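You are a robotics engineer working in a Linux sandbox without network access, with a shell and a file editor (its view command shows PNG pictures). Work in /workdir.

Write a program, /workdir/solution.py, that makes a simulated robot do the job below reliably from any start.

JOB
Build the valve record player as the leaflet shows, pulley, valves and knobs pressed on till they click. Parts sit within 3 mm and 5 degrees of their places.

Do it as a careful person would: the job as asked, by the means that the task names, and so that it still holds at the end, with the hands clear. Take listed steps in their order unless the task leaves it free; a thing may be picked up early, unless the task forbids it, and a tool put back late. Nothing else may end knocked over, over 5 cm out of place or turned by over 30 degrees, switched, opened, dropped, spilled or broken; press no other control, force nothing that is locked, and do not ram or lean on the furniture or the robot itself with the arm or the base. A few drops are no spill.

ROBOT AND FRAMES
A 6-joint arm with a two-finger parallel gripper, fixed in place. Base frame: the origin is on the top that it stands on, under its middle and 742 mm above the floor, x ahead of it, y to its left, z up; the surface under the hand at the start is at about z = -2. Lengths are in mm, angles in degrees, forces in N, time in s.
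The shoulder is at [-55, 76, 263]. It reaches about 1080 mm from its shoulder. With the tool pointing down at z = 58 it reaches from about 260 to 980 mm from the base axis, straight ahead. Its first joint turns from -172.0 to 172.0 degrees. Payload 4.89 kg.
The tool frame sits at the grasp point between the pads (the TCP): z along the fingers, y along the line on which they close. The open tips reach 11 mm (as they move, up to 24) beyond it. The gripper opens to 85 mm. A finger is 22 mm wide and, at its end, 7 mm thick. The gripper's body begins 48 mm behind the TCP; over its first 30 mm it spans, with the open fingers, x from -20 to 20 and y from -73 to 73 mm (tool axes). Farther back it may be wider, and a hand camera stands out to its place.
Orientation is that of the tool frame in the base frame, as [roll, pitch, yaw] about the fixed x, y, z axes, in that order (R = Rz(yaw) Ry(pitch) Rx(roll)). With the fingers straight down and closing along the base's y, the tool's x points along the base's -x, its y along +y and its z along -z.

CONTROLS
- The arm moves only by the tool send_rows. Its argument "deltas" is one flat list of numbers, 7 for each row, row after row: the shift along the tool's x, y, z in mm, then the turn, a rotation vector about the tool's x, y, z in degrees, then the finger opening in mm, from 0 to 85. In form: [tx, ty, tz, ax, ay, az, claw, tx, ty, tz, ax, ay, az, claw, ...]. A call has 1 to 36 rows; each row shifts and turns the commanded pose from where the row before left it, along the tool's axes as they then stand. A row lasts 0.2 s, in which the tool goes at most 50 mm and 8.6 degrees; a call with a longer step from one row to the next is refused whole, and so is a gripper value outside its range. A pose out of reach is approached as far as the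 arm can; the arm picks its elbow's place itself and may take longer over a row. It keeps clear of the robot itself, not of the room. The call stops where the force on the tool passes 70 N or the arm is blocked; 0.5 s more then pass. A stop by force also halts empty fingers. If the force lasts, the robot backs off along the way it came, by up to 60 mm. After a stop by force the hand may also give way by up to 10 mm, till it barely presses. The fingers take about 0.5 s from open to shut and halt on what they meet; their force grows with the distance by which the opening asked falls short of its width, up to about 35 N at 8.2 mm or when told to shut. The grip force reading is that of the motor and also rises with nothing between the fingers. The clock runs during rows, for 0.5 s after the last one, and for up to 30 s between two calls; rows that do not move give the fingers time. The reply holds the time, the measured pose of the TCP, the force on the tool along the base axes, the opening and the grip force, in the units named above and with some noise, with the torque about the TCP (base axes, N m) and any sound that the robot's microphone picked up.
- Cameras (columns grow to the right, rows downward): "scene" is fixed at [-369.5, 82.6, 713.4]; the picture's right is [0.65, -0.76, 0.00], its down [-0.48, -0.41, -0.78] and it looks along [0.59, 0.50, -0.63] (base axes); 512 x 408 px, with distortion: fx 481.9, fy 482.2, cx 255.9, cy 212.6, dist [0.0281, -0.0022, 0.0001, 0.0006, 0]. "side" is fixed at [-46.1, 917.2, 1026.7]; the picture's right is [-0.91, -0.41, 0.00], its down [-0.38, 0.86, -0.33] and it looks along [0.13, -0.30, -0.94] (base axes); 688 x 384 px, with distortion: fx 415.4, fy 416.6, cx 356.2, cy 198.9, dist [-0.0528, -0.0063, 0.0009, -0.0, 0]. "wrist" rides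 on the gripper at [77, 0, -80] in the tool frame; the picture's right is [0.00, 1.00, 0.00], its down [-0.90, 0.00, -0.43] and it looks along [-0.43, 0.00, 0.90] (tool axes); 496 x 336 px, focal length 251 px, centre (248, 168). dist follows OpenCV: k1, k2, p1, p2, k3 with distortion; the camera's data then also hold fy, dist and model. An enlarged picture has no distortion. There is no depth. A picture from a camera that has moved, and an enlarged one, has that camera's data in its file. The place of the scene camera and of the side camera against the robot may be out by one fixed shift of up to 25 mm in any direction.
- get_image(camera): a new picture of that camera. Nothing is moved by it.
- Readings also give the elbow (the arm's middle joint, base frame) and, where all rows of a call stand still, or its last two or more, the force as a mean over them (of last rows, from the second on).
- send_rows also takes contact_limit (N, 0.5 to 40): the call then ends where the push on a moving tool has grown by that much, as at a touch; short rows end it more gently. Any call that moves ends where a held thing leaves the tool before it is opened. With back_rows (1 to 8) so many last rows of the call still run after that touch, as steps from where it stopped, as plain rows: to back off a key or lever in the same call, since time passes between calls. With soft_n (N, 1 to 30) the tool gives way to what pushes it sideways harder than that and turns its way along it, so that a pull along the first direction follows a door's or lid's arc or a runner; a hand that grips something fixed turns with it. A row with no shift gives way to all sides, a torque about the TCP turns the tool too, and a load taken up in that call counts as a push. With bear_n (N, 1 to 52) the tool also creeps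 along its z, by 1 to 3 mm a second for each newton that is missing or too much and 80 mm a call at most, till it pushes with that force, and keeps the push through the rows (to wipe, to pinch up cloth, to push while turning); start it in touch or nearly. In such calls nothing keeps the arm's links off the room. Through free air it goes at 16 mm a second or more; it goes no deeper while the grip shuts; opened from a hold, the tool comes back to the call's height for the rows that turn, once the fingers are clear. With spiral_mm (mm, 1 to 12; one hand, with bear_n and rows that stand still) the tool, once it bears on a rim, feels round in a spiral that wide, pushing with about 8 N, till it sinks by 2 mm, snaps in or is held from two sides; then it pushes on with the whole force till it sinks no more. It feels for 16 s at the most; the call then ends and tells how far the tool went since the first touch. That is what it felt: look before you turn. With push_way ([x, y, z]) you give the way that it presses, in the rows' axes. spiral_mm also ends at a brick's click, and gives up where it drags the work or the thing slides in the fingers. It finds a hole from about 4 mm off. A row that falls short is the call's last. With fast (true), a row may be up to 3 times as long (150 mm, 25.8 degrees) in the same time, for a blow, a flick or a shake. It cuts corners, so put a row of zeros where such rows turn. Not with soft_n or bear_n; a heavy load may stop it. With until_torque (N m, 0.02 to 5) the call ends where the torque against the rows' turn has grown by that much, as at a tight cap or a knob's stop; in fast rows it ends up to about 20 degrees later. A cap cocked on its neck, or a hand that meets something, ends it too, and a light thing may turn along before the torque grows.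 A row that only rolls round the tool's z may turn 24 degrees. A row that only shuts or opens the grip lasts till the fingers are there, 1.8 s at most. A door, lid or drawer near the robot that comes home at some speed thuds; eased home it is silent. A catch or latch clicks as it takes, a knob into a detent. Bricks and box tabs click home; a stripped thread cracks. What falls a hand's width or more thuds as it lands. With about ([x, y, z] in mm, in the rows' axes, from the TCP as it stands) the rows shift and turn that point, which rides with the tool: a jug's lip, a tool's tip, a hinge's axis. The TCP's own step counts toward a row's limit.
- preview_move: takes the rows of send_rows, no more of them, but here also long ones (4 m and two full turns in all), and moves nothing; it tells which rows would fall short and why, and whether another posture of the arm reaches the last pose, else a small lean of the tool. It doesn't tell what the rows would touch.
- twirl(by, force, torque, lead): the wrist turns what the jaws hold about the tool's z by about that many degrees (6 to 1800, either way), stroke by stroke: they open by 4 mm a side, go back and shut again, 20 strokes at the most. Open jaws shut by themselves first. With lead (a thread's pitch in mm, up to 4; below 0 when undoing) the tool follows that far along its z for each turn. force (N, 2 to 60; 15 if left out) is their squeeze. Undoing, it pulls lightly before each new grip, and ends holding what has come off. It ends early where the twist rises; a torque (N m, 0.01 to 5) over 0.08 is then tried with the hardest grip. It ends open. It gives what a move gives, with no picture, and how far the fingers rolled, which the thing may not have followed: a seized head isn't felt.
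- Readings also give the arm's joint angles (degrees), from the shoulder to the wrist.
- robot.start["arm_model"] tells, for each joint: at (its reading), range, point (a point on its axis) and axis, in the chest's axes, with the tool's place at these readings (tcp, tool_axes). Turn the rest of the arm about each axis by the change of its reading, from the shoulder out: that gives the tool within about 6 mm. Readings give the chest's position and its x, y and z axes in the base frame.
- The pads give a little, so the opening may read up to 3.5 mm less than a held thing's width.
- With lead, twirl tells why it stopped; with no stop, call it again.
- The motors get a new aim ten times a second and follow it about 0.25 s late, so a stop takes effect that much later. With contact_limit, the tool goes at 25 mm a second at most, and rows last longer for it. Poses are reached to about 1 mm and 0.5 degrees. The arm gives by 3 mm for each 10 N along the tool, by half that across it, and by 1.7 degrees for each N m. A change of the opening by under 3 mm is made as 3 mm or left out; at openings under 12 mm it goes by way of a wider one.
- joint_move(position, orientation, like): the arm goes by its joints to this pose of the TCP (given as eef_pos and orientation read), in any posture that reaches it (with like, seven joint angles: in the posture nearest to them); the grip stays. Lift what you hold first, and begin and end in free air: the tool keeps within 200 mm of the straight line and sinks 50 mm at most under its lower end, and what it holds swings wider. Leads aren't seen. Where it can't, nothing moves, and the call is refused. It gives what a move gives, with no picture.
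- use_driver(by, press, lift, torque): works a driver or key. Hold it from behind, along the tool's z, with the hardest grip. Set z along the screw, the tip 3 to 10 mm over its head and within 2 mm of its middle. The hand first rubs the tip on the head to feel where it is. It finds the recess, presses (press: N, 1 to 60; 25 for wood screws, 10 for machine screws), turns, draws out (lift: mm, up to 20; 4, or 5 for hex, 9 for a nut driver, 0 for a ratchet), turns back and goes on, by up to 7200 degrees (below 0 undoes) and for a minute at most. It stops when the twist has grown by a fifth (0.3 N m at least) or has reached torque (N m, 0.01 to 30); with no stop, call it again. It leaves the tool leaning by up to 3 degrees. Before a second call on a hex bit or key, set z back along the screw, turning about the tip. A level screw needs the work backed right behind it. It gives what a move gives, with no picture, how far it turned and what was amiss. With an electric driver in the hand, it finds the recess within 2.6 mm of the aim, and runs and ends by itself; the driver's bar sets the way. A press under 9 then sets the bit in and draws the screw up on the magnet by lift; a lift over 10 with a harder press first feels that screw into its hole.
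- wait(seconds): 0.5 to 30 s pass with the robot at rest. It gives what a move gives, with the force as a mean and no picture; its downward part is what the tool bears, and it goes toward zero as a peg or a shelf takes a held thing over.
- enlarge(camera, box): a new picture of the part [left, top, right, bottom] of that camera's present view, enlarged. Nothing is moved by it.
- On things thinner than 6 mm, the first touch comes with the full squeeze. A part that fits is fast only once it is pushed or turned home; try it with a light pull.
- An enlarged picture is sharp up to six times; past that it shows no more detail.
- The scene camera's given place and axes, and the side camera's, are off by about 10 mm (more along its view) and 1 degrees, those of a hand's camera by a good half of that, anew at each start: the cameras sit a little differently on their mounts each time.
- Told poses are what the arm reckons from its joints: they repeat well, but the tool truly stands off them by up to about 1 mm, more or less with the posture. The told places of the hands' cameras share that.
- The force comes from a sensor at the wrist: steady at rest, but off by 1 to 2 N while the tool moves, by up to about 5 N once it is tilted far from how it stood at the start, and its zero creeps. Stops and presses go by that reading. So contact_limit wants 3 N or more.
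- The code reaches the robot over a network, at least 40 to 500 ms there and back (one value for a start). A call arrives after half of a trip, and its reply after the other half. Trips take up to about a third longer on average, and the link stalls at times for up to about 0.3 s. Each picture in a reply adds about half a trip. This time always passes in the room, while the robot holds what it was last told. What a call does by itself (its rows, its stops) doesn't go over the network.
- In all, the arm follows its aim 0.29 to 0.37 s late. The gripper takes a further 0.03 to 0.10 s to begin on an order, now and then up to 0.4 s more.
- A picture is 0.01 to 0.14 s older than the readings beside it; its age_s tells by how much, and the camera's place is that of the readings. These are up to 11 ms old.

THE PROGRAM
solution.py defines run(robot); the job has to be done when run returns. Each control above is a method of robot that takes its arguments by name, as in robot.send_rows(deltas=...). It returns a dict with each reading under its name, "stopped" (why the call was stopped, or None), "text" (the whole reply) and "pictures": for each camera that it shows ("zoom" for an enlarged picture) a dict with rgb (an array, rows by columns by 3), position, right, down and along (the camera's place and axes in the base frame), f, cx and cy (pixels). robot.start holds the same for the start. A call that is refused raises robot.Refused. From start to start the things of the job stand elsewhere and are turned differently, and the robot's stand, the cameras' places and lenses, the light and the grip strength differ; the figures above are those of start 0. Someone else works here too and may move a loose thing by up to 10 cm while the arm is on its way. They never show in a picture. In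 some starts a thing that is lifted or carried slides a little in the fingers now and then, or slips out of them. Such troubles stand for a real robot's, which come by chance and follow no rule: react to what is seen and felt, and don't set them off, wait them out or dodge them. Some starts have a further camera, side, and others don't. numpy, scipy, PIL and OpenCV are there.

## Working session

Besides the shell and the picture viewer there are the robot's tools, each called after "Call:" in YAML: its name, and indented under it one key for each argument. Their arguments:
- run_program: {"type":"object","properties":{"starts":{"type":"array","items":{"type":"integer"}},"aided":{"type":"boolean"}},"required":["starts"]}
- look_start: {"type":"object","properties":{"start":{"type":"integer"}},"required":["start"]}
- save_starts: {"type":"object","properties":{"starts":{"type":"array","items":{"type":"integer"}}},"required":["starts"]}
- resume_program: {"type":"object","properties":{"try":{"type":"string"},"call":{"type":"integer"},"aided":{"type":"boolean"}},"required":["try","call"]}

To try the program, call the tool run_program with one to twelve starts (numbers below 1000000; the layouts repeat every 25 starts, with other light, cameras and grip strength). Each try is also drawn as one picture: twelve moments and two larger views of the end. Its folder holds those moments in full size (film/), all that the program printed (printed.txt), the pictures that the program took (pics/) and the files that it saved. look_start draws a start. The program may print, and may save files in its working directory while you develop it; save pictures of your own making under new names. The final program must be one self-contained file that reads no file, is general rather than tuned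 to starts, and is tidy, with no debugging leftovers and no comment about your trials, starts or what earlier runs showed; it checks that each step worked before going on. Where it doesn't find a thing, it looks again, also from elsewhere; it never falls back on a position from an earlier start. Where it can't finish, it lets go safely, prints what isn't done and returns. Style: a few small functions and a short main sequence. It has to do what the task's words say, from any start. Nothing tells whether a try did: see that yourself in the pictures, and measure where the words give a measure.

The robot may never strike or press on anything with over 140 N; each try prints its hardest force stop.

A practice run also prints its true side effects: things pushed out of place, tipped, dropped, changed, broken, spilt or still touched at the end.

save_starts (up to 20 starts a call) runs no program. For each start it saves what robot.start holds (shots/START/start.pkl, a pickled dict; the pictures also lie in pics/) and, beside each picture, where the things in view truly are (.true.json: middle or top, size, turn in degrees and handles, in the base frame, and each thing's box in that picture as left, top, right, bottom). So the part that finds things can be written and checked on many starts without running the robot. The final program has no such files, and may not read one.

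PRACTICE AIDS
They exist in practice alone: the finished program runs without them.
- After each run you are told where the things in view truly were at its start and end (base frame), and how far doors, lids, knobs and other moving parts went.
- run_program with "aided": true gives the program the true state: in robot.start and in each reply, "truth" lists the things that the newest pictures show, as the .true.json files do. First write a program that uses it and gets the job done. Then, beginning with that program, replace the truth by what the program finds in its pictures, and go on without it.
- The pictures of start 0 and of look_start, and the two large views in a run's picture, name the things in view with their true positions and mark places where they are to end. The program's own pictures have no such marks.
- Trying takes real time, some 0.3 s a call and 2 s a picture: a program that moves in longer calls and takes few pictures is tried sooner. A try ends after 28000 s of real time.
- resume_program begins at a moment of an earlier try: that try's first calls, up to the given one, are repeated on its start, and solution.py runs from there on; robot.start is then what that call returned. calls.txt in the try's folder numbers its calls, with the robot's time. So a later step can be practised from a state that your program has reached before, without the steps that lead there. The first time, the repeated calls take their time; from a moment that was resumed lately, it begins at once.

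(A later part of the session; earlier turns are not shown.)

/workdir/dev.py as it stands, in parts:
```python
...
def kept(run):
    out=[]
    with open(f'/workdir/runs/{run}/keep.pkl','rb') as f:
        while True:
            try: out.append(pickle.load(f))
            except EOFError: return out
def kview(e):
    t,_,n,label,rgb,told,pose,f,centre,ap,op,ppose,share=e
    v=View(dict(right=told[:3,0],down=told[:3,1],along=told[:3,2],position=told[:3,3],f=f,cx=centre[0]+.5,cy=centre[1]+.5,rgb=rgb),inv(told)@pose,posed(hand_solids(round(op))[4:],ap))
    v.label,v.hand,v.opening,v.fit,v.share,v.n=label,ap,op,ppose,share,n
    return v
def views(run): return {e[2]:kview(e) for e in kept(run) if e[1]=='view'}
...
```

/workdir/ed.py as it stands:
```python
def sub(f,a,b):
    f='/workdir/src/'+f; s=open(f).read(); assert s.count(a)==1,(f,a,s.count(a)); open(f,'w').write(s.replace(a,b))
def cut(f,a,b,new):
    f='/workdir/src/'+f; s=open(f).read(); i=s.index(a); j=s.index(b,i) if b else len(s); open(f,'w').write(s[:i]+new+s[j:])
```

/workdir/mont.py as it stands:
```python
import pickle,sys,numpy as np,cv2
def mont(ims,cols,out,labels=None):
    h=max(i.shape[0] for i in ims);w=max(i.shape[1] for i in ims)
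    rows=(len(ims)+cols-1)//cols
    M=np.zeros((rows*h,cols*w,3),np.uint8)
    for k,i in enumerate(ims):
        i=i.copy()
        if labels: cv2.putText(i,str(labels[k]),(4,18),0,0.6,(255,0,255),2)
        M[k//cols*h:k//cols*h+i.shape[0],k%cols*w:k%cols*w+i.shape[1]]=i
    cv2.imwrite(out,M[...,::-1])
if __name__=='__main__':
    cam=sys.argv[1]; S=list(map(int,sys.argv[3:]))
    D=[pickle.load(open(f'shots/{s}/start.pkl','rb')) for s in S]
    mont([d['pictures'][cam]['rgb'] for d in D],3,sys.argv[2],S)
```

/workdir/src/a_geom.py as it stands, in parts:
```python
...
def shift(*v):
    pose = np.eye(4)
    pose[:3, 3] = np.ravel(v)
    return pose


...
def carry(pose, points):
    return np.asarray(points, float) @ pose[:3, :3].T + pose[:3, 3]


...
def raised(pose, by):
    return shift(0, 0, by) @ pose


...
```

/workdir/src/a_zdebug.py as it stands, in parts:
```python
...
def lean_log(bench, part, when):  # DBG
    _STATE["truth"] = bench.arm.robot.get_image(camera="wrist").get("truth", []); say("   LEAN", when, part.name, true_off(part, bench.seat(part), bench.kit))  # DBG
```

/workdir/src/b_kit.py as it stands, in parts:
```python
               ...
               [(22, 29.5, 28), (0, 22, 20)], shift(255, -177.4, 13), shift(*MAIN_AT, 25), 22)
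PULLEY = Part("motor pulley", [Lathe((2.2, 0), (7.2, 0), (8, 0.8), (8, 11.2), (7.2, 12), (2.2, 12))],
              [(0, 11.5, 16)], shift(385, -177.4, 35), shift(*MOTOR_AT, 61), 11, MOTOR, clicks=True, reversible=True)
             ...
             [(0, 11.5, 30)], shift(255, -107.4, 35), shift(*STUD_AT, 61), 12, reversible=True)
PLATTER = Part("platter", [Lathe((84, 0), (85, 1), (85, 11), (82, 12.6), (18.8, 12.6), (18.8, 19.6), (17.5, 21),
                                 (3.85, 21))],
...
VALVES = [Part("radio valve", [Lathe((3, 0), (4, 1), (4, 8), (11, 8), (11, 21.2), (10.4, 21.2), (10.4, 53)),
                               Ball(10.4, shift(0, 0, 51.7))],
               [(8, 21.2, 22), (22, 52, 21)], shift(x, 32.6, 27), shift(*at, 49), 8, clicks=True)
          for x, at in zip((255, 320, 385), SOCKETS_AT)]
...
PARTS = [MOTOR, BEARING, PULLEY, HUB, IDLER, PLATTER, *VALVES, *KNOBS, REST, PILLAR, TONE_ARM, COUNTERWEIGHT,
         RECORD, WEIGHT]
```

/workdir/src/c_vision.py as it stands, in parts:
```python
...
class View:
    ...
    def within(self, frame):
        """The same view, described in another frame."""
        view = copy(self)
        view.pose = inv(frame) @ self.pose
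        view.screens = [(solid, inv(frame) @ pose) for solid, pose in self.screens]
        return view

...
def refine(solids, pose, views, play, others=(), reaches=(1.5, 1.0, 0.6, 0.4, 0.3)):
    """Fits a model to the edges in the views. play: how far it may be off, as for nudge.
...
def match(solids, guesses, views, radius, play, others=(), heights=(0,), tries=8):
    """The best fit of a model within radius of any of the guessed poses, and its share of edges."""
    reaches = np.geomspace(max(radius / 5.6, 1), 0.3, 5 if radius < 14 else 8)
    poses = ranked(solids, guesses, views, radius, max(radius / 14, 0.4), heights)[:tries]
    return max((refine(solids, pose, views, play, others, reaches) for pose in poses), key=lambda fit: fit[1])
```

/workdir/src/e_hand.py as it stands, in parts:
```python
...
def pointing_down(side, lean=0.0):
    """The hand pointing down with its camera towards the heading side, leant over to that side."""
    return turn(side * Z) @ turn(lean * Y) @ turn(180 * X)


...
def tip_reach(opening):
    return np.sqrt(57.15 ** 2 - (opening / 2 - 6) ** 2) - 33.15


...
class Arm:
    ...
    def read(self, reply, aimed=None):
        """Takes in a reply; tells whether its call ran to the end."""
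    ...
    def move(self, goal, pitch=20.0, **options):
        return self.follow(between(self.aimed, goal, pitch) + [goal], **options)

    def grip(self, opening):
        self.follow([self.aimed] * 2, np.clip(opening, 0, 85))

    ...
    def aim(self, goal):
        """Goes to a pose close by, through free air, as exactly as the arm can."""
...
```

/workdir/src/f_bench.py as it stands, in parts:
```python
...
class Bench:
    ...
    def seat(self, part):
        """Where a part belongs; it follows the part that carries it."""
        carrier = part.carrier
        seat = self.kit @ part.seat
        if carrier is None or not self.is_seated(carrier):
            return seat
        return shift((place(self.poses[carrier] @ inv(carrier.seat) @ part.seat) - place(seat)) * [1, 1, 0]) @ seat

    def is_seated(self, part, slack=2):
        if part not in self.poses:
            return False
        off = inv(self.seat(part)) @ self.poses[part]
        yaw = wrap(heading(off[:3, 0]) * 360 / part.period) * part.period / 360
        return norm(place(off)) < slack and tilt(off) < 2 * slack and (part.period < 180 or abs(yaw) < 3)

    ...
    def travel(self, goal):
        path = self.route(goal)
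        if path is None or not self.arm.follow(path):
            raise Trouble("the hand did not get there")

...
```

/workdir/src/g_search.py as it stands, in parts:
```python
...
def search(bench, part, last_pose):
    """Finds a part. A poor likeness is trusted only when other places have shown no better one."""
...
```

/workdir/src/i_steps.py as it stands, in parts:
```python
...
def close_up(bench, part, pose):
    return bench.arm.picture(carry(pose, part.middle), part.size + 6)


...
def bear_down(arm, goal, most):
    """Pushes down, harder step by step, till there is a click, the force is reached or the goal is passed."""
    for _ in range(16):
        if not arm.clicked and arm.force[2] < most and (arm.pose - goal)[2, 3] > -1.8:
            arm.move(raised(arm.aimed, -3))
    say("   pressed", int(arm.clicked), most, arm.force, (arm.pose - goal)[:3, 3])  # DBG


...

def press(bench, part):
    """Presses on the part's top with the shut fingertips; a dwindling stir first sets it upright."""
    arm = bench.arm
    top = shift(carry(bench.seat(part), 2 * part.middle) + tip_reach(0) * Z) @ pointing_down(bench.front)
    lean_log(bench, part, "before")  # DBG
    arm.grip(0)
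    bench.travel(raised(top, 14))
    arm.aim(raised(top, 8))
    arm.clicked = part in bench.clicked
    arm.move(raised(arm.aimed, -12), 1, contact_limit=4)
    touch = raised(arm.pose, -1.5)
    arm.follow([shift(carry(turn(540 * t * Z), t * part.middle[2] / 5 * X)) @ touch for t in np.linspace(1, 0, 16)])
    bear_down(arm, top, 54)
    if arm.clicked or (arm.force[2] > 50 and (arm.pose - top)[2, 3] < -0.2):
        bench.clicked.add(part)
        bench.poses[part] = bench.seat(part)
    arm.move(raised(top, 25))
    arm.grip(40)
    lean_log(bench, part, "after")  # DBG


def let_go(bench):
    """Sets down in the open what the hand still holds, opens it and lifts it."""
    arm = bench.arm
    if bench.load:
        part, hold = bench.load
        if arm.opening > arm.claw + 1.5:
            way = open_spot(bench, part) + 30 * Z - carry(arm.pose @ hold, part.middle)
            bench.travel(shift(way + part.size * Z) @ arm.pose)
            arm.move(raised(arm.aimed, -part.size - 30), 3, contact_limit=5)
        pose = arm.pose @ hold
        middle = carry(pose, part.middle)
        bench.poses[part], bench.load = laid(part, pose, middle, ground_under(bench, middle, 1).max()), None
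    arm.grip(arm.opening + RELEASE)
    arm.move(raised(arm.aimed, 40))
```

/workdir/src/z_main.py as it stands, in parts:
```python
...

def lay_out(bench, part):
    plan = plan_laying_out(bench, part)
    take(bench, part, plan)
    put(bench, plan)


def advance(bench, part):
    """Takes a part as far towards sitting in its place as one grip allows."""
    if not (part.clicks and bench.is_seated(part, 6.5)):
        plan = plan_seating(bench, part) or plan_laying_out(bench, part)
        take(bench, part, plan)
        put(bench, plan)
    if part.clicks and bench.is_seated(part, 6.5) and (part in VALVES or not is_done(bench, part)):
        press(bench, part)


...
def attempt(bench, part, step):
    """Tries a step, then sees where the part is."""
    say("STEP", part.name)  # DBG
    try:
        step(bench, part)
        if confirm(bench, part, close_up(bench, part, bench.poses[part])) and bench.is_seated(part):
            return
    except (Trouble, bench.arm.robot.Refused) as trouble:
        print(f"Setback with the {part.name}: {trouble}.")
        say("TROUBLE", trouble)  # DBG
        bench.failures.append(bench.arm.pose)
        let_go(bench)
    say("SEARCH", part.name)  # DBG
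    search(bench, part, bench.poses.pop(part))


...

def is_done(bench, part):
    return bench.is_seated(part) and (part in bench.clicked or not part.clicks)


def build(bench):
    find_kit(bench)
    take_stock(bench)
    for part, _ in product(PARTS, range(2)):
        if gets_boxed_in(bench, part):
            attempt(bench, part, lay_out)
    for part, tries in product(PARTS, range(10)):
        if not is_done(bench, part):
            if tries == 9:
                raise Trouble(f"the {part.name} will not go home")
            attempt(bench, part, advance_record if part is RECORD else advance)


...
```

View /workdir/v/b.png

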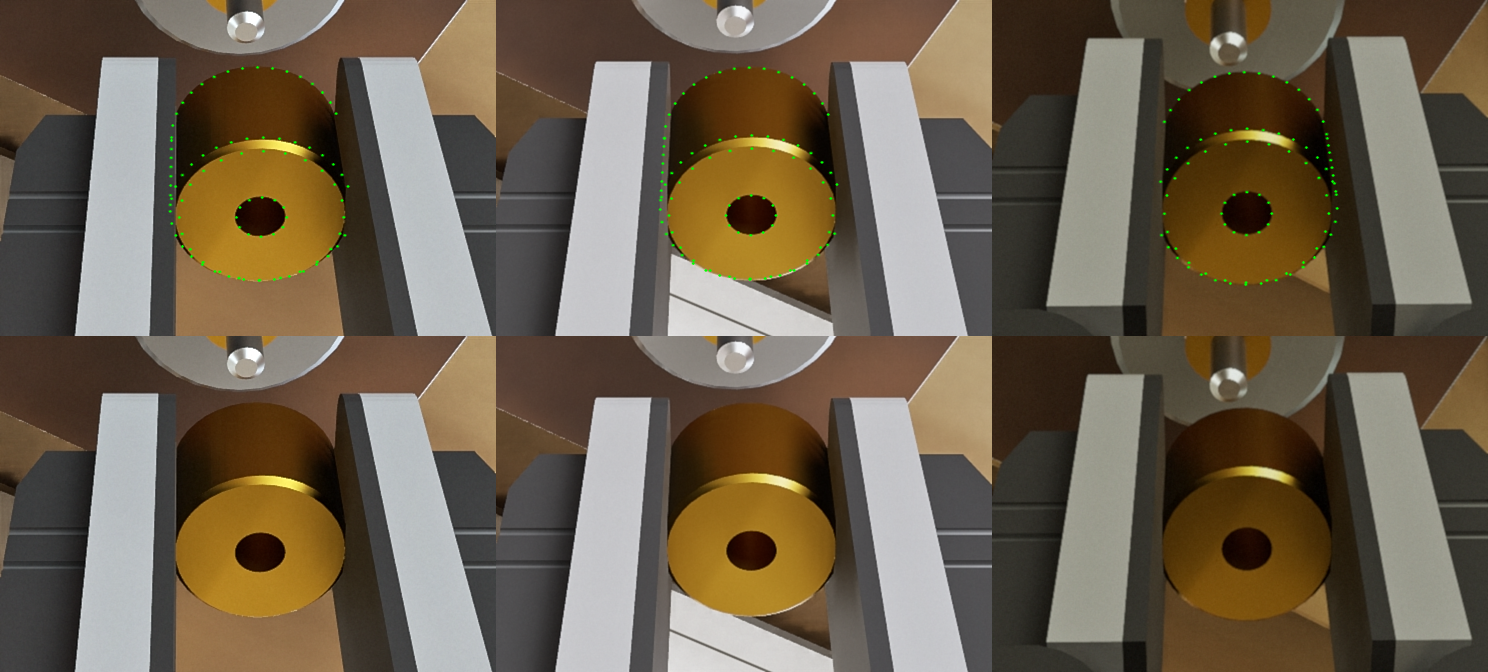

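View /workdir/v/a.png

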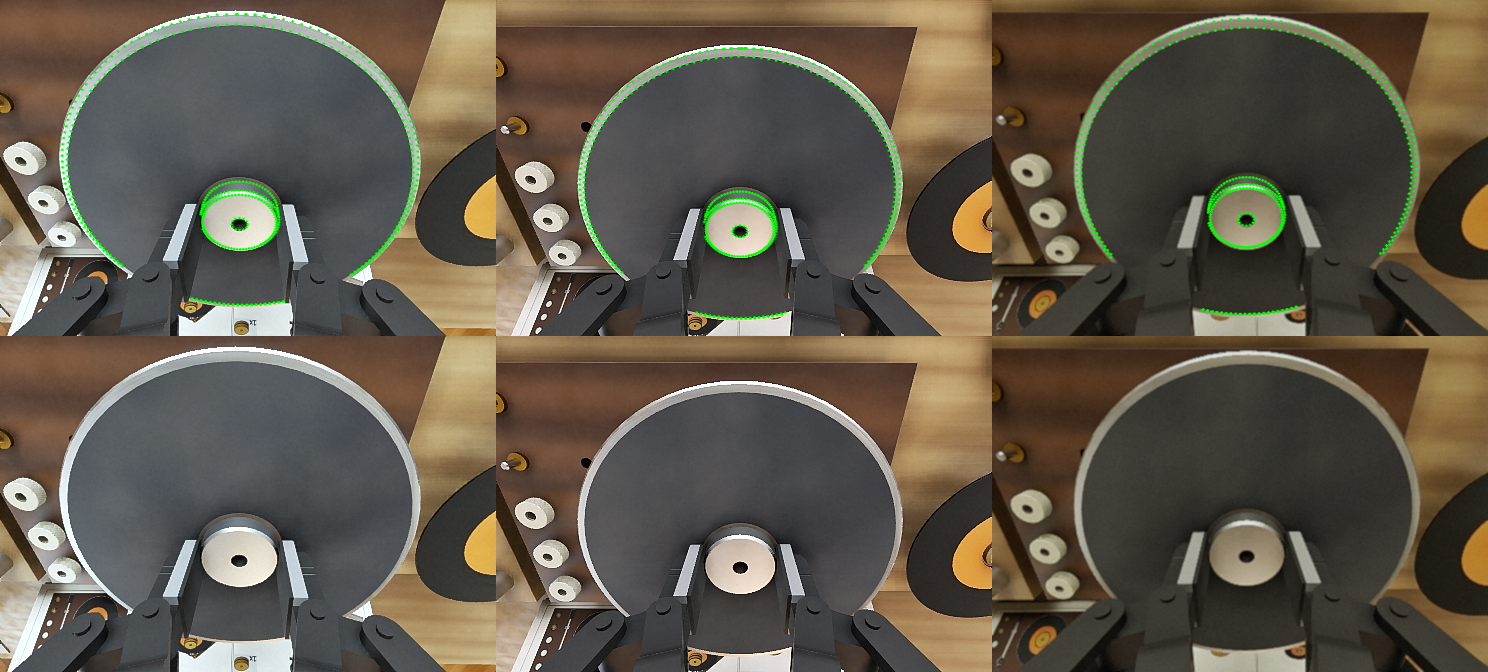

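```bash
cd /workdir; cat > tune.py <<'EOF'
# tune.py part-name "params" run-prefixes : coordinate descent on outline dims in held views
from dev import *
import sys,re
part=[p for p in PARTS if p.name==sys.argv[1]][0]; S=part.solids[0]
Vs=[]
for d in sorted(sum((glob.glob('/workdir/runs/'+a+'*') for a in sys.argv[3:]),[])):
    E=[e for e in kept(d.split('/')[-1]) if e[1]=='view' and e[3]=='held '+part.name][:1]
    if not E: continue
    v=kview(E[0]); L=open(d+'/log.txt').read().split('\n'); i=[i for i,l in enumerate(L) if f' view {v.n} held' in l][0]
    pose=inv(v.hand)@v.fit
    if 'SLID' in L[i-1]: pose=shift(-np.array(re.findall(r'\[(.*?)\]',L[i-1])[0].split(),float))@pose
    v=v.within(v.hand); Vs.append([v,match(part.solids,[pose],[v],2.4,(1,1,.1,.2,.5,2))[0]])
def score(): return np.mean([refine(part.solids,p,[v],(1,1,.1,.2,.5,2),reaches=(.6,.4,.3))[1] for v,p in Vs])
best=score(); print(len(Vs),best)
for step in (.4,.2,.1):
    for key in sys.argv[2].split():
        arr=getattr(S,key[0]); ks=[int(c) for c in key[1:]]
        for sg in (1,-1):
            while True:
                arr[ks]+=sg*step; s=score()
                if s>best+.002: best=s
                else: arr[ks]-=sg*step; break
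    print(step,round(best,3),list(zip(S.r.round(2).tolist(),S.z.round(2).tolist())),flush=True)
EOF
(python tune.py "motor pulley" "r4 z3 r5 z2 r1" 026 > /tmp/p1.txt &  python tune.py "platter" "r3 z34 z2 r45 z5 r6 z67 r7" 026 > /tmp/p2.txt; wait); cat /tmp/p1.txt /tmp/p2.txt
```

```text
12 0.6580939
0.4 0.838 [(2.2, 0.0), (7.2, 0.0), (8.0, 0.8), (8.0, 11.6), (7.6, 12.0), (2.2, 12.0)]
0.2 0.838 [(2.2, 0.0), (7.2, 0.0), (8.0, 0.8), (8.0, 11.6), (7.6, 12.0), (2.2, 12.0)]
0.1 0.847 [(2.2, 0.0), (7.2, 0.0), (8.0, 0.6), (8.0, 11.6), (7.6, 12.0), (2.3, 12.0)]
12 0.5961487
0.4 0.79 [(84.0, 0.0), (85.0, 1.0), (85.0, 10.2), (83.6, 12.6), (18.8, 12.6), (18.8, 19.6), (17.5, 21.0), (3.85, 21.0)]
0.2 0.796 [(84.0, 0.0), (85.0, 1.0), (85.0, 10.2), (83.6, 12.6), (18.8, 12.6), (18.8, 19.6), (17.7, 21.2), (3.85, 21.2)]
0.1 0.796 [(84.0, 0.0), (85.0, 1.0), (85.0, 10.2), (83.6, 12.6), (18.8, 12.6), (18.8, 19.6), (17.7, 21.2), (3.85, 21.2)]
```

```bash
cd /workdir; cat > t.py <<'EOF'
from ed import *
sub('b_kit.py','(2.2, 0), (7.2, 0), (8, 0.8), (8, 11.2), (7.2, 12), (2.2, 12)','(2.3, 0), (7.5, 0), (8, 0.5), (8, 11.5), (7.5, 12), (2.3, 12)')
sub('b_kit.py','(85, 11), (82, 12.6)','(85, 10.2), (81, 12.6)')
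EOF
python t.py; (python tune.py "motor pulley" "r4 z3 r5 z2 r1" 026 > /tmp/p1.txt &  python tune.py "platter" "r3 z34 z2 r45 z5 r6 z67 r7" 026 > /tmp/p2.txt; wait); cat /tmp/p1.txt /tmp/p2.txt
```

```text
12 0.8114485
0.4 0.814 [(2.3, 0.0), (7.5, 0.0), (8.0, 0.9), (8.0, 11.5), (7.5, 12.0), (2.3, 12.0)]
0.2 0.819 [(2.3, 0.0), (7.7, 0.0), (8.0, 0.9), (8.0, 11.5), (7.5, 12.0), (2.1, 12.0)]
0.1 0.829 [(2.3, 0.0), (7.7, 0.0), (8.0, 0.9), (8.0, 11.5), (7.6, 12.0), (2.1, 12.0)]
12 0.7294081
0.4 0.831 [(84.0, 0.0), (85.0, 1.0), (85.0, 10.6), (80.6, 12.6), (19.2, 12.6), (19.2, 19.6), (17.5, 21.0), (3.85, 21.0)]
0.2 0.833 [(84.0, 0.0), (85.0, 1.0), (85.0, 10.6), (80.6, 12.6), (19.0, 12.6), (19.0, 19.6), (17.5, 21.0), (3.85, 21.0)]
0.1 0.833 [(84.0, 0.0), (85.0, 1.0), (85.0, 10.6), (80.6, 12.6), (19.0, 12.6), (19.0, 19.6), (17.5, 21.0), (3.85, 21.0)]
```

```bash
cd /workdir; cat > t.py <<'EOF'
from ed import *
sub('b_kit.py','(2.3, 0), (7.5, 0), (8, 0.5), (8, 11.5), (7.5, 12), (2.3, 12)','(2.2, 0), (7.6, 0), (8, 0.4), (8, 11.6), (7.6, 12), (2.2, 12)')
sub('b_kit.py','(85, 10.2), (81, 12.6), (18.8, 12.6), (18.8, 19.6)','(85, 10.6), (80.7, 12.6), (19, 12.6), (19, 19.6)')
EOF
python t.py; cat > sh.py <<'EOF'
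import sys,re,glob,collections,numpy as np
D=collections.defaultdict(list)
for d in sorted(sum((glob.glob('/workdir/runs/'+a+'*') for a in sys.argv[1:]),[])):
    L=open(d+'/log.txt').read().split('\n'); st=False
    for i,l in enumerate(L[:-2]):
        st|='STEP' in l
        m=re.search(r'view \d+ (.*) ([0-9.]+) real',l)
        if m and not re.match('exam|over|wrist',m[1]):
            k=m[1]; k=k[5:]+' held' if k.startswith('held') else k+(' stock' if not st else ' end' if re.search('STEP|SEARCH',L[i+2]) or i>len(L)-6 else ' take')
            D[k].append(float(m[2]))
for k in sorted(D): v=np.sort(D[k]); print('%-22s'%k,len(v),'med %.2f'%np.median(v),v[:7])
EOF
python sh.py 026
```

```text
arm pillar end         14 med 0.79 [0.72 0.73 0.74 0.75 0.76 0.76 0.78]
arm pillar held        15 med 0.78 [0.6  0.63 0.7  0.72 0.73 0.74 0.76]
arm pillar stock       12 med 0.73 [0.13 0.15 0.7  0.71 0.72 0.73 0.74]
arm pillar take        14 med 0.80 [0.7  0.73 0.75 0.76 0.77 0.78 0.79]
arm rest end           12 med 0.64 [0.52 0.57 0.57 0.58 0.62 0.63 0.65]
arm rest held          12 med 0.60 [0.48 0.56 0.57 0.58 0.58 0.58 0.63]
arm rest stock         12 med 0.65 [0.55 0.59 0.59 0.62 0.64 0.64 0.65]
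arm rest take          12 med 0.73 [0.58 0.6  0.64 0.72 0.73 0.73 0.73]
control knob end       24 med 0.82 [0.77 0.78 0.79 0.79 0.8  0.8  0.81]
control knob held      26 med 0.79 [0.72 0.73 0.73 0.74 0.75 0.75 0.76]
control knob stock     24 med 0.77 [0.71 0.73 0.74 0.74 0.74 0.74 0.75]
control knob take      25 med 0.82 [0.01 0.79 0.8  0.8  0.8  0.8  0.81]
counterweight end      12 med 0.85 [0.79 0.82 0.82 0.85 0.85 0.85 0.85]
counterweight held     12 med 0.81 [0.76 0.77 0.79 0.79 0.81 0.81 0.82]
counterweight stock    12 med 0.88 [0.8  0.84 0.85 0.87 0.87 0.87 0.88]
counterweight take     12 med 0.82 [0.74 0.75 0.77 0.8  0.81 0.82 0.83]
drive motor end        12 med 0.82 [0.65 0.79 0.79 0.79 0.8  0.82 0.82]
drive motor held       12 med 0.83 [0.75 0.76 0.81 0.81 0.83 0.83 0.83]
drive motor stock      12 med 0.79 [0.75 0.77 0.78 0.78 0.78 0.78 0.79]
drive motor take       15 med 0.71 [0.01 0.01 0.01 0.65 0.7  0.71 0.71]
idler wheel end        12 med 0.86 [0.81 0.84 0.84 0.85 0.86 0.86 0.87]
idler wheel held       13 med 0.85 [0.81 0.81 0.82 0.82 0.85 0.85 0.85]
idler wheel stock      12 med 0.84 [0.79 0.81 0.81 0.82 0.83 0.83 0.85]
idler wheel take       12 med 0.84 [0.76 0.77 0.81 0.81 0.83 0.84 0.85]
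main bearing end       12 med 0.79 [0.76 0.76 0.77 0.78 0.78 0.78 0.79]
main bearing held      12 med 0.77 [0.61 0.68 0.72 0.75 0.75 0.76 0.77]
main bearing stock     12 med 0.20 [0.14 0.19 0.19 0.19 0.2  0.2  0.2 ]
main bearing take      13 med 0.78 [0.11 0.51 0.68 0.75 0.77 0.78 0.78]
motor pulley end       12 med 0.77 [0.75 0.75 0.76 0.77 0.77 0.77 0.77]
motor pulley held      18 med 0.72 [0.62 0.64 0.65 0.65 0.69 0.7  0.7 ]
motor pulley stock     12 med 0.83 [0.77 0.78 0.79 0.79 0.8  0.83 0.83]
motor pulley take      14 med 0.74 [0.03 0.03 0.65 0.7  0.71 0.72 0.74]
platter end            12 med 0.65 [0.62 0.62 0.63 0.63 0.64 0.65 0.65]
platter held           12 med 0.64 [0.58 0.59 0.6  0.61 0.62 0.63 0.64]
platter take           12 med 0.61 [0.57 0.59 0.59 0.6  0.6  0.61 0.62]
radio valve end        38 med 0.65 [0.38 0.42 0.44 0.45 0.48 0.51 0.51]
radio valve held       52 med 0.70 [0.47 0.54 0.55 0.57 0.59 0.6  0.61]
radio valve stock      36 med 0.68 [0.53 0.54 0.56 0.57 0.57 0.59 0.6 ]
radio valve take       36 med 0.69 [0.56 0.59 0.6  0.61 0.62 0.63 0.64]
record end             12 med 0.75 [0.66 0.66 0.7  0.74 0.75 0.75 0.75]
record take            12 med 0.92 [0.66 0.73 0.77 0.9  0.9  0.9  0.93]
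record weight end      12 med 0.54 [0.46 0.48 0.5  0.51 0.52 0.52 0.55]
record weight held     12 med 0.88 [0.81 0.82 0.86 0.87 0.88 0.88 0.88]
record weight stock    12 med 0.81 [0.69 0.75 0.78 0.79 0.8  0.81 0.81]
record weight take     12 med 0.70 [0.6  0.6  0.65 0.67 0.68 0.69 0.71]
spindle hub end        12 med 0.73 [0.66 0.68 0.68 0.7  0.71 0.72 0.74]
spindle hub held       12 med 0.68 [0.51 0.64 0.66 0.67 0.67 0.68 0.68]
spindle hub stock      12 med 0.41 [0.06 0.07 0.08 0.08 0.08 0.1  0.73]
spindle hub take       12 med 0.71 [0.62 0.65 0.67 0.69 0.7  0.71 0.71]
survey stock           108 med 0.91 [0.77 0.81 0.81 0.83 0.83 0.83 0.83]
tone arm end           12 med 0.83 [0.75 0.79 0.79 0.8  0.81 0.83 0.83]
tone arm held          12 med 0.77 [0.69 0.72 0.74 0.75 0.76 0.76 0.77]
tone arm take          12 med 0.74 [0.63 0.69 0.7  0.7  0.71 0.73 0.75]
```

```bash
cd /workdir; awk '$1>465 && $1<540' runs/021_start13/log.txt | cut -c1-130 | tail -52; grep -A1 "view [0-9]* held radio" -B2 runs/02[56]*/log.txt | grep "in hand" | sed 's/.*tilt//' | sort -n | uniq -c
```

```text
 470.1   view 57 held radio valve 0.53 real 983
 471.5     . [627.7  94.4  92.7] [0.1 0.4 0.7] 22.4 36.8 
 471.5       aim [-0.16  0.34 -0.  ]
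 473.6     . [627.6  94.2  90.2] [-3.8  0.9 13.1] 22.4 36.8 
 473.6    entered 0.5 [-3.8  0.9 13.1] spiral 0
 475.0     . [627.4  95.5 108.7] [-0.2  0.3 -0.3] 22.4 36.4 
 475.0    in hand [-0.15  0.11 -0.  ] [-0.01 -0.01  0.  ] 0.54 free [-0.61  0.13  0.24] [-0.02 -0.62 -0.01] 0.56
 475.0   view 58 held radio valve 0.54 real 1006
 476.2     . [627.2  94.6  93. ] [-0.5  0.2  0.1] 22.4 36.3 
 476.2       aim [ 0.17  0.17 -0.3 ]
 483.5     . [626.2  96.3  86.8] [-0.86  0.34  7.37] 22.4 36.6 stopped in row 8: it sank and bears again, or is held from two side
 483.5    entered 3.9 [-0.86  0.34  7.37] spiral 3
 484.8     . [626.3  96.3  86.5] [-3.8  0.3 11.7] 22.4 36.6 
 484.8    left [-1.07  1.53  3.8 ] [-3.8  0.3 11.7]
 485.9     . [626.1  96.   83.4] [-2.9 -0.6 11.2] 22.4 35.8  heard: snap
 485.9    pressed 1 25 [-2.9 -0.6 11.2] [-1.27  1.23  0.7 ]
 487.1     . [626.1  96.   83.4] [-0.3  0.6  0.6] 22.4 36.1 
 488.4     . [626.1  96.   83.3] [-0.58  0.49  0.28] 28.8 0.0 
 490.1     . [625.9  96.1 155.7] [-0.1  0.   0.1] 28.8 0.0 
 490.1   view 59 radio valve 0.63 real 1075
 490.1    off [173.37  54.36  49.  ] [-0.12 -2.5   0.  ]
 490.1 SEARCH radio valve
 492.6     . [648.9  70.2 223.4] [-0.35  0.17  0.78] 28.8 0.0 
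 496.9     . [618.6  91.7 227.5] [-0.81  0.54  0.7 ] 28.8 0.1 
 496.9 examined [173.88  53.89  80.14] 5.91 0.67 0.63
 496.9   view 60 examine radio valve 0.63 real 1092
 496.9   view 61 examine radio valve 0.63 real 1092
 496.9 STEP radio valve
 509.9     . [618.6  91.6 227.5] [-0.94  0.57  0.73] 0.0 32.4 
 513.9     . [626.1  94.6 149.6] [-0.08  0.19  0.48] 0.0 33.2 
 514.9     . [626.9  95.5 143.4] [0.1 0.  0.3] 0.0 33.0 
 516.0     . [627.7  94.9 143.4] [-0.1  0.3  0.4] 0.0 33.3 
 517.1     . [627.7  94.9 143.4] [-0.1  0.3  0.5] 0.0 32.9 
 518.3     . [626.6  95.6 143.5] [-0.5  0.8  0.4] 0.0 33.2 
 518.3       aim [ 0.61 -0.51 -0.07]
 521.4     . [627.6  95.5 135.7] [0.  0.8 0.9] 0.0 30.3 stopped in row 12: the force on the tool changed by as much as was asked; 
 525.3     . [627.6  95.4 135.4] [-0.3  0.7  3.6] 0.0 30.4 
 526.4     . [627.7  94.7 135.3] [-1.5 -0.6 10. ] 0.0 30.8 
 527.6     . [627.8  94.6 135.3] [-2.5 -1.4 16.8] 0.0 31.1 
 528.7     . [628.2  94.3 135.2] [-3.9 -2.2 23.9] 0.0 31.0 
 529.9     . [628.7  94.2 135.1] [-4.9 -2.5 30.8] 0.0 30.4 
 531.0     . [628.9  94.2 135.1] [-6.3 -2.6 38. ] 0.0 30.3 
 532.1     . [629.3  94.3 135.2] [-7.2 -2.2 45.4] 0.0 31.8 
 533.3     . [629.7  94.  135.2] [-8.5 -1.1 52.2] 0.0 31.3 
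 534.4     . [629.7  94.1 135.2] [-8.7 -1.6 58.7] 0.0 31.2 
 534.4    pressed 0 54 [-8.7 -1.6 58.7] [ 2.49 -0.99 -0.23]
 536.0     . [627.2  94.4 160.7] [0.  0.5 0.3] 0.0 33.1 
 537.5     . [627.2  94.5 160.6] [0.07 0.36 0.1 ] 40.0 0.1 
 537.5   view 62 radio valve 0.56 real 1194
 537.5    off [172.8   56.43  49.  ] [-0.8   0.03 -0.  ]
 537.5 STEP radio valve
 537.5 plan radio valve cost 5.1 w 22.0 tip [0.  0.  9.5] short 0 (0, 0) (0, 0) depth 8 tilt 0
     93  0
      7  1
      2  4
```

```bash
cd /workdir; cat > t.py <<'EOF'
from ed import *
cut('i_steps.py','def press(','def let_go','''def press(bench, part):
    """Presses on the part's top with the shut fingertips, till it clicks or is firm at its full depth."""
    arm = bench.arm
    top = shift(carry(bench.seat(part), 2 * part.middle) + tip_reach(0) * Z) @ pointing_down(bench.front)
    lean_log(bench, part, "before")  # DBG
    arm.grip(0)
    bench.travel(raised(top, 14))
    arm.aim(raised(top, 8))
    arm.clicked = False
    arm.move(raised(arm.aimed, -12), 1, contact_limit=4)
    bear_down(arm, top, 54)
    if arm.clicked or (arm.force[2] > 50 and (arm.pose - top)[2, 3] < -0.2):
        bench.clicked.add(part)
        bench.poses[part] = bench.seat(part)
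    arm.move(raised(top, 25))
    arm.grip(40)
    lean_log(bench, part, "after")  # DBG


''')
sub('z_main.py','''    if part.clicks and bench.is_seated(part, 6.5) and (part in VALVES or not is_done(bench, part)):''','''    if part.clicks and bench.is_seated(part, 6.5) and part not in bench.clicked:''')
sub('z_main.py','''close_up(bench, part, bench.poses[part])) and bench.is_seated(part):''','''close_up(bench, part, bench.poses[part])) and is_done(bench, part):''')
cut('z_main.py','def is_done(','def build','')
sub('z_main.py','def lay_out(','''def is_on_its_catch(bench, part):
    return part.clicks and bench.is_seated(part, 6.5)


def is_done(bench, part):
    return is_on_its_catch(bench, part) and part in bench.clicked if part.clicks else bench.is_seated(part)


def lay_out(''')
sub('z_main.py','if not (part.clicks and bench.is_seated(part, 6.5)):','if not is_on_its_catch(bench, part):')
sub('z_main.py','if part.clicks and bench.is_seated(part, 6.5) and part not','if is_on_its_catch(bench, part) and part not')
EOF
python t.py; grep -n "view.*knob\|view.*weight" runs/026_start12/log.txt | cut -c1-60; grep -h "pressed . 54" runs/026*/log.txt | grep -v "pressed 1 54 \[.\{10,13\} [0-9]\.[0-9 ]*\]" | cut -c8-90 | head -50
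```

```text
51:  73.7   view 18 control knob 0.78 real 135
53:  73.7   view 19 control knob 0.76 real 136
55:  73.7   view 20 record weight 0.79 real 136
62:  77.3   view 23 counterweight 0.87 real 141
417: 938.0   view 64 control knob 0.01 real 2076
426: 949.5   view 65 examine control knob 0.24 real 2094
427: 949.5   view 66 examine control knob 0.24 real 2094
429: 964.6   view 67 overview control knob 0 real 2106
434: 976.2   view 68 examine control knob 0.8 real 2121
435: 976.2   view 69 examine control knob 0.8 real 2121
440: 992.3   view 70 control knob 0.82 real 2131
453:1007.1   view 71 held control knob 0.72 real 2149
483:1044.6   view 72 control knob 0.83 real 2252
489:1051.4   view 73 control knob 0.81 real 2257
499:1062.3   view 74 held control knob 0.81 real 2271
530:1101.9   view 75 control knob 0.79 real 2366
624:1217.5   view 86 counterweight 0.82 real 2532
633:1228.8   view 87 held counterweight 0.77 real 2548
646:1243.0   view 88 counterweight 0.87 real 2578
686:1311.2   view 92 record weight 0.77 real 2659
698:1327.8   view 93 held record weight 0.9 real 2682
708:1338.0   view 94 record weight 0.55 real 2708
   pressed 1 54 [-3.1 -6.7 30.1] [ 0.6   0.91 -0.52]
   pressed 1 54 [-3.  -5.3 24.9] [-0.11  0.21 -0.42]
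   pressed 1 54 [-4.6 -0.2 18.2] [-0.08 -0.22 -0.44]
   pressed 1 54 [-6.  -1.2 22.6] [ 0.26  0.5  -0.44]
   pressed 1 54 [-8.1  0.2 31.7] [-0.01  0.29 -0.54]
   pressed 1 54 [-2.5 -7.7 24.1] [ 0.27  0.72 -0.33]
   pressed 1 54 [-1.1 -6.1 23.9] [ 0.14  0.27 -0.13]
   pressed 1 54 [-2.  -4.  17.3] [ 0.38  0.04 -0.03]
   pressed 1 54 [-1.4 -6.3 22.1] [-0.1   0.77 -0.25]
   pressed 1 54 [-0.4 -5.1 23.2] [ 0.9   0.49 -0.15]
   pressed 1 54 [0.  0.  5.2] [0.37 0.81 0.24]
   pressed 1 54 [-10.2   0.5  28.6] [ 0.53  0.15 -0.07]
   pressed 1 54 [-3.5 -5.  23.3] [ 0.19  0.16 -0.5 ]
   pressed 1 54 [-4.  -5.5 26.8] [ 0.23  0.73 -0.42]
   pressed 1 54 [-5.2 -3.8 22.5] [-0.06  0.49 -0.12]
   pressed 1 54 [-1.7 -3.1 17.3] [-0.46  0.69 -0.1 ]
   pressed 1 54 [0.2 0.4 5.6] [ 0.37  0.72 -0.1 ]
   pressed 1 54 [-2.2 -4.1 16.8] [ 0.03  0.23 -0.1 ]
   pressed 1 54 [-2.8 -4.9 31.8] [-0.21  0.28 -0.3 ]
   pressed 1 54 [-6.1 -1.1 24. ] [-0.23  0.64 -0.15]
   pressed 1 54 [-6.4 -3.7 25. ] [ 0.21  0.11 -0.25]
   pressed 1 54 [-2.4 -6.2 23.8] [-0.44 -0.07  0.03]
```

```bash
cd /workdir; python - <<'EOF'
from dev import *
V=views('026_start12')
cv2.imwrite('v/a.png',np.hstack([V[n].rgb for n in (72,75,94)]).astype(np.uint8)[...,::-1])
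EOF
```

```text
(no output)
```

View /workdir/v/a.png

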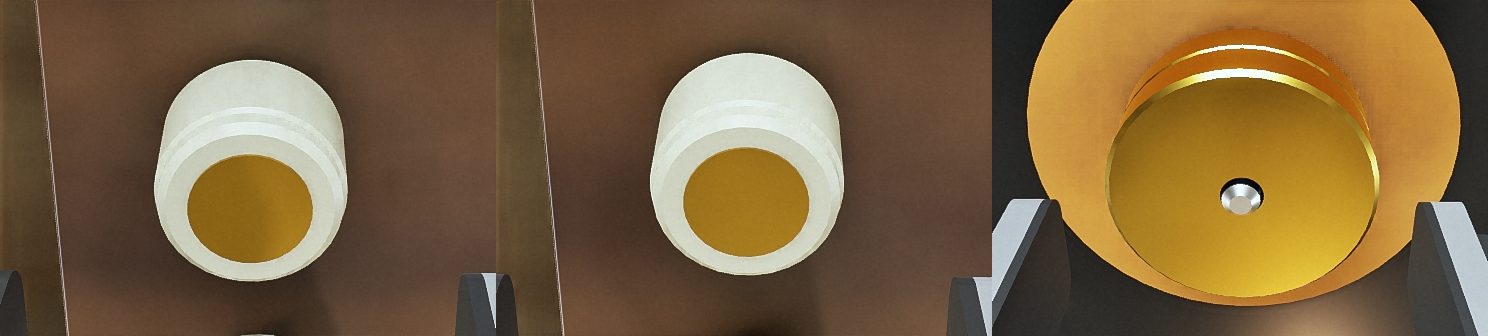

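View /workdir/runs/026_start12/film.png

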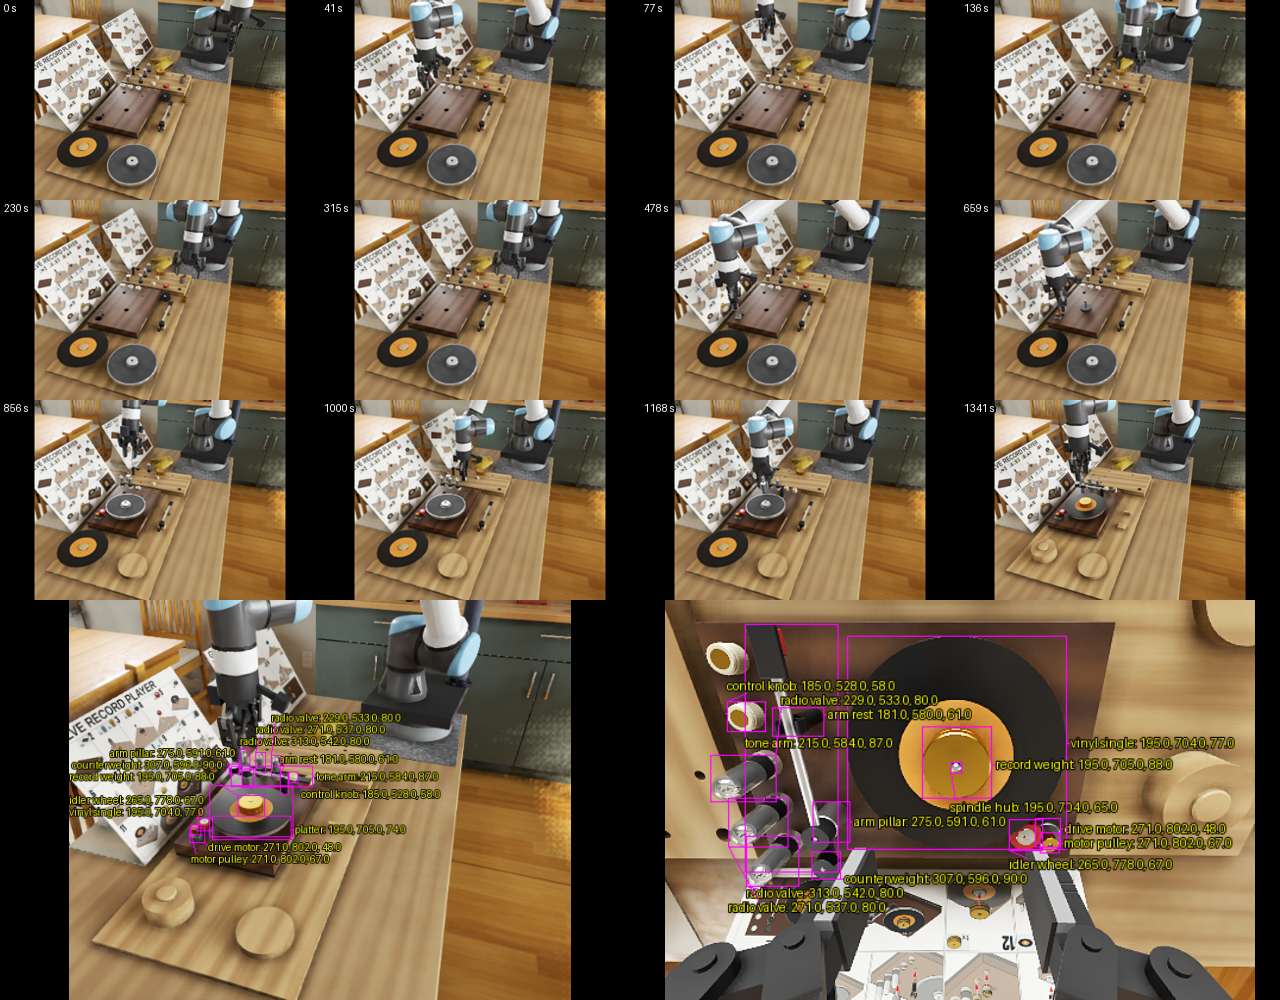

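```bash
cd /workdir; cat src/*.py > solution.py; python -c "import ast;ast.parse(open('solution.py').read())"; sed -n 1,35p src/z_main.py
```

```text
# ---------------------------------------------------------------- the job

def is_on_its_catch(bench, part):
    return part.clicks and bench.is_seated(part, 6.5)


def is_done(bench, part):
    return is_on_its_catch(bench, part) and part in bench.clicked if part.clicks else bench.is_seated(part)


def lay_out(bench, part):
    plan = plan_laying_out(bench, part)
    take(bench, part, plan)
    put(bench, plan)


def advance(bench, part):
    """Takes a part as far towards sitting in its place as one grip allows."""
    if not is_on_its_catch(bench, part):
        plan = plan_seating(bench, part) or plan_laying_out(bench, part)
        take(bench, part, plan)
        put(bench, plan)
    if is_on_its_catch(bench, part) and part not in bench.clicked:
        press(bench, part)


def advance_record(bench, part):
    if bench.is_seated(part, 21):
        slide_record(bench)
    elif confirm(bench, part, bench.look(place(bench.poses[part]), 95, 60, 20, 300)):
        with wrist_turned_over(bench):
            take_record(bench)
            put_record(bench)
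```

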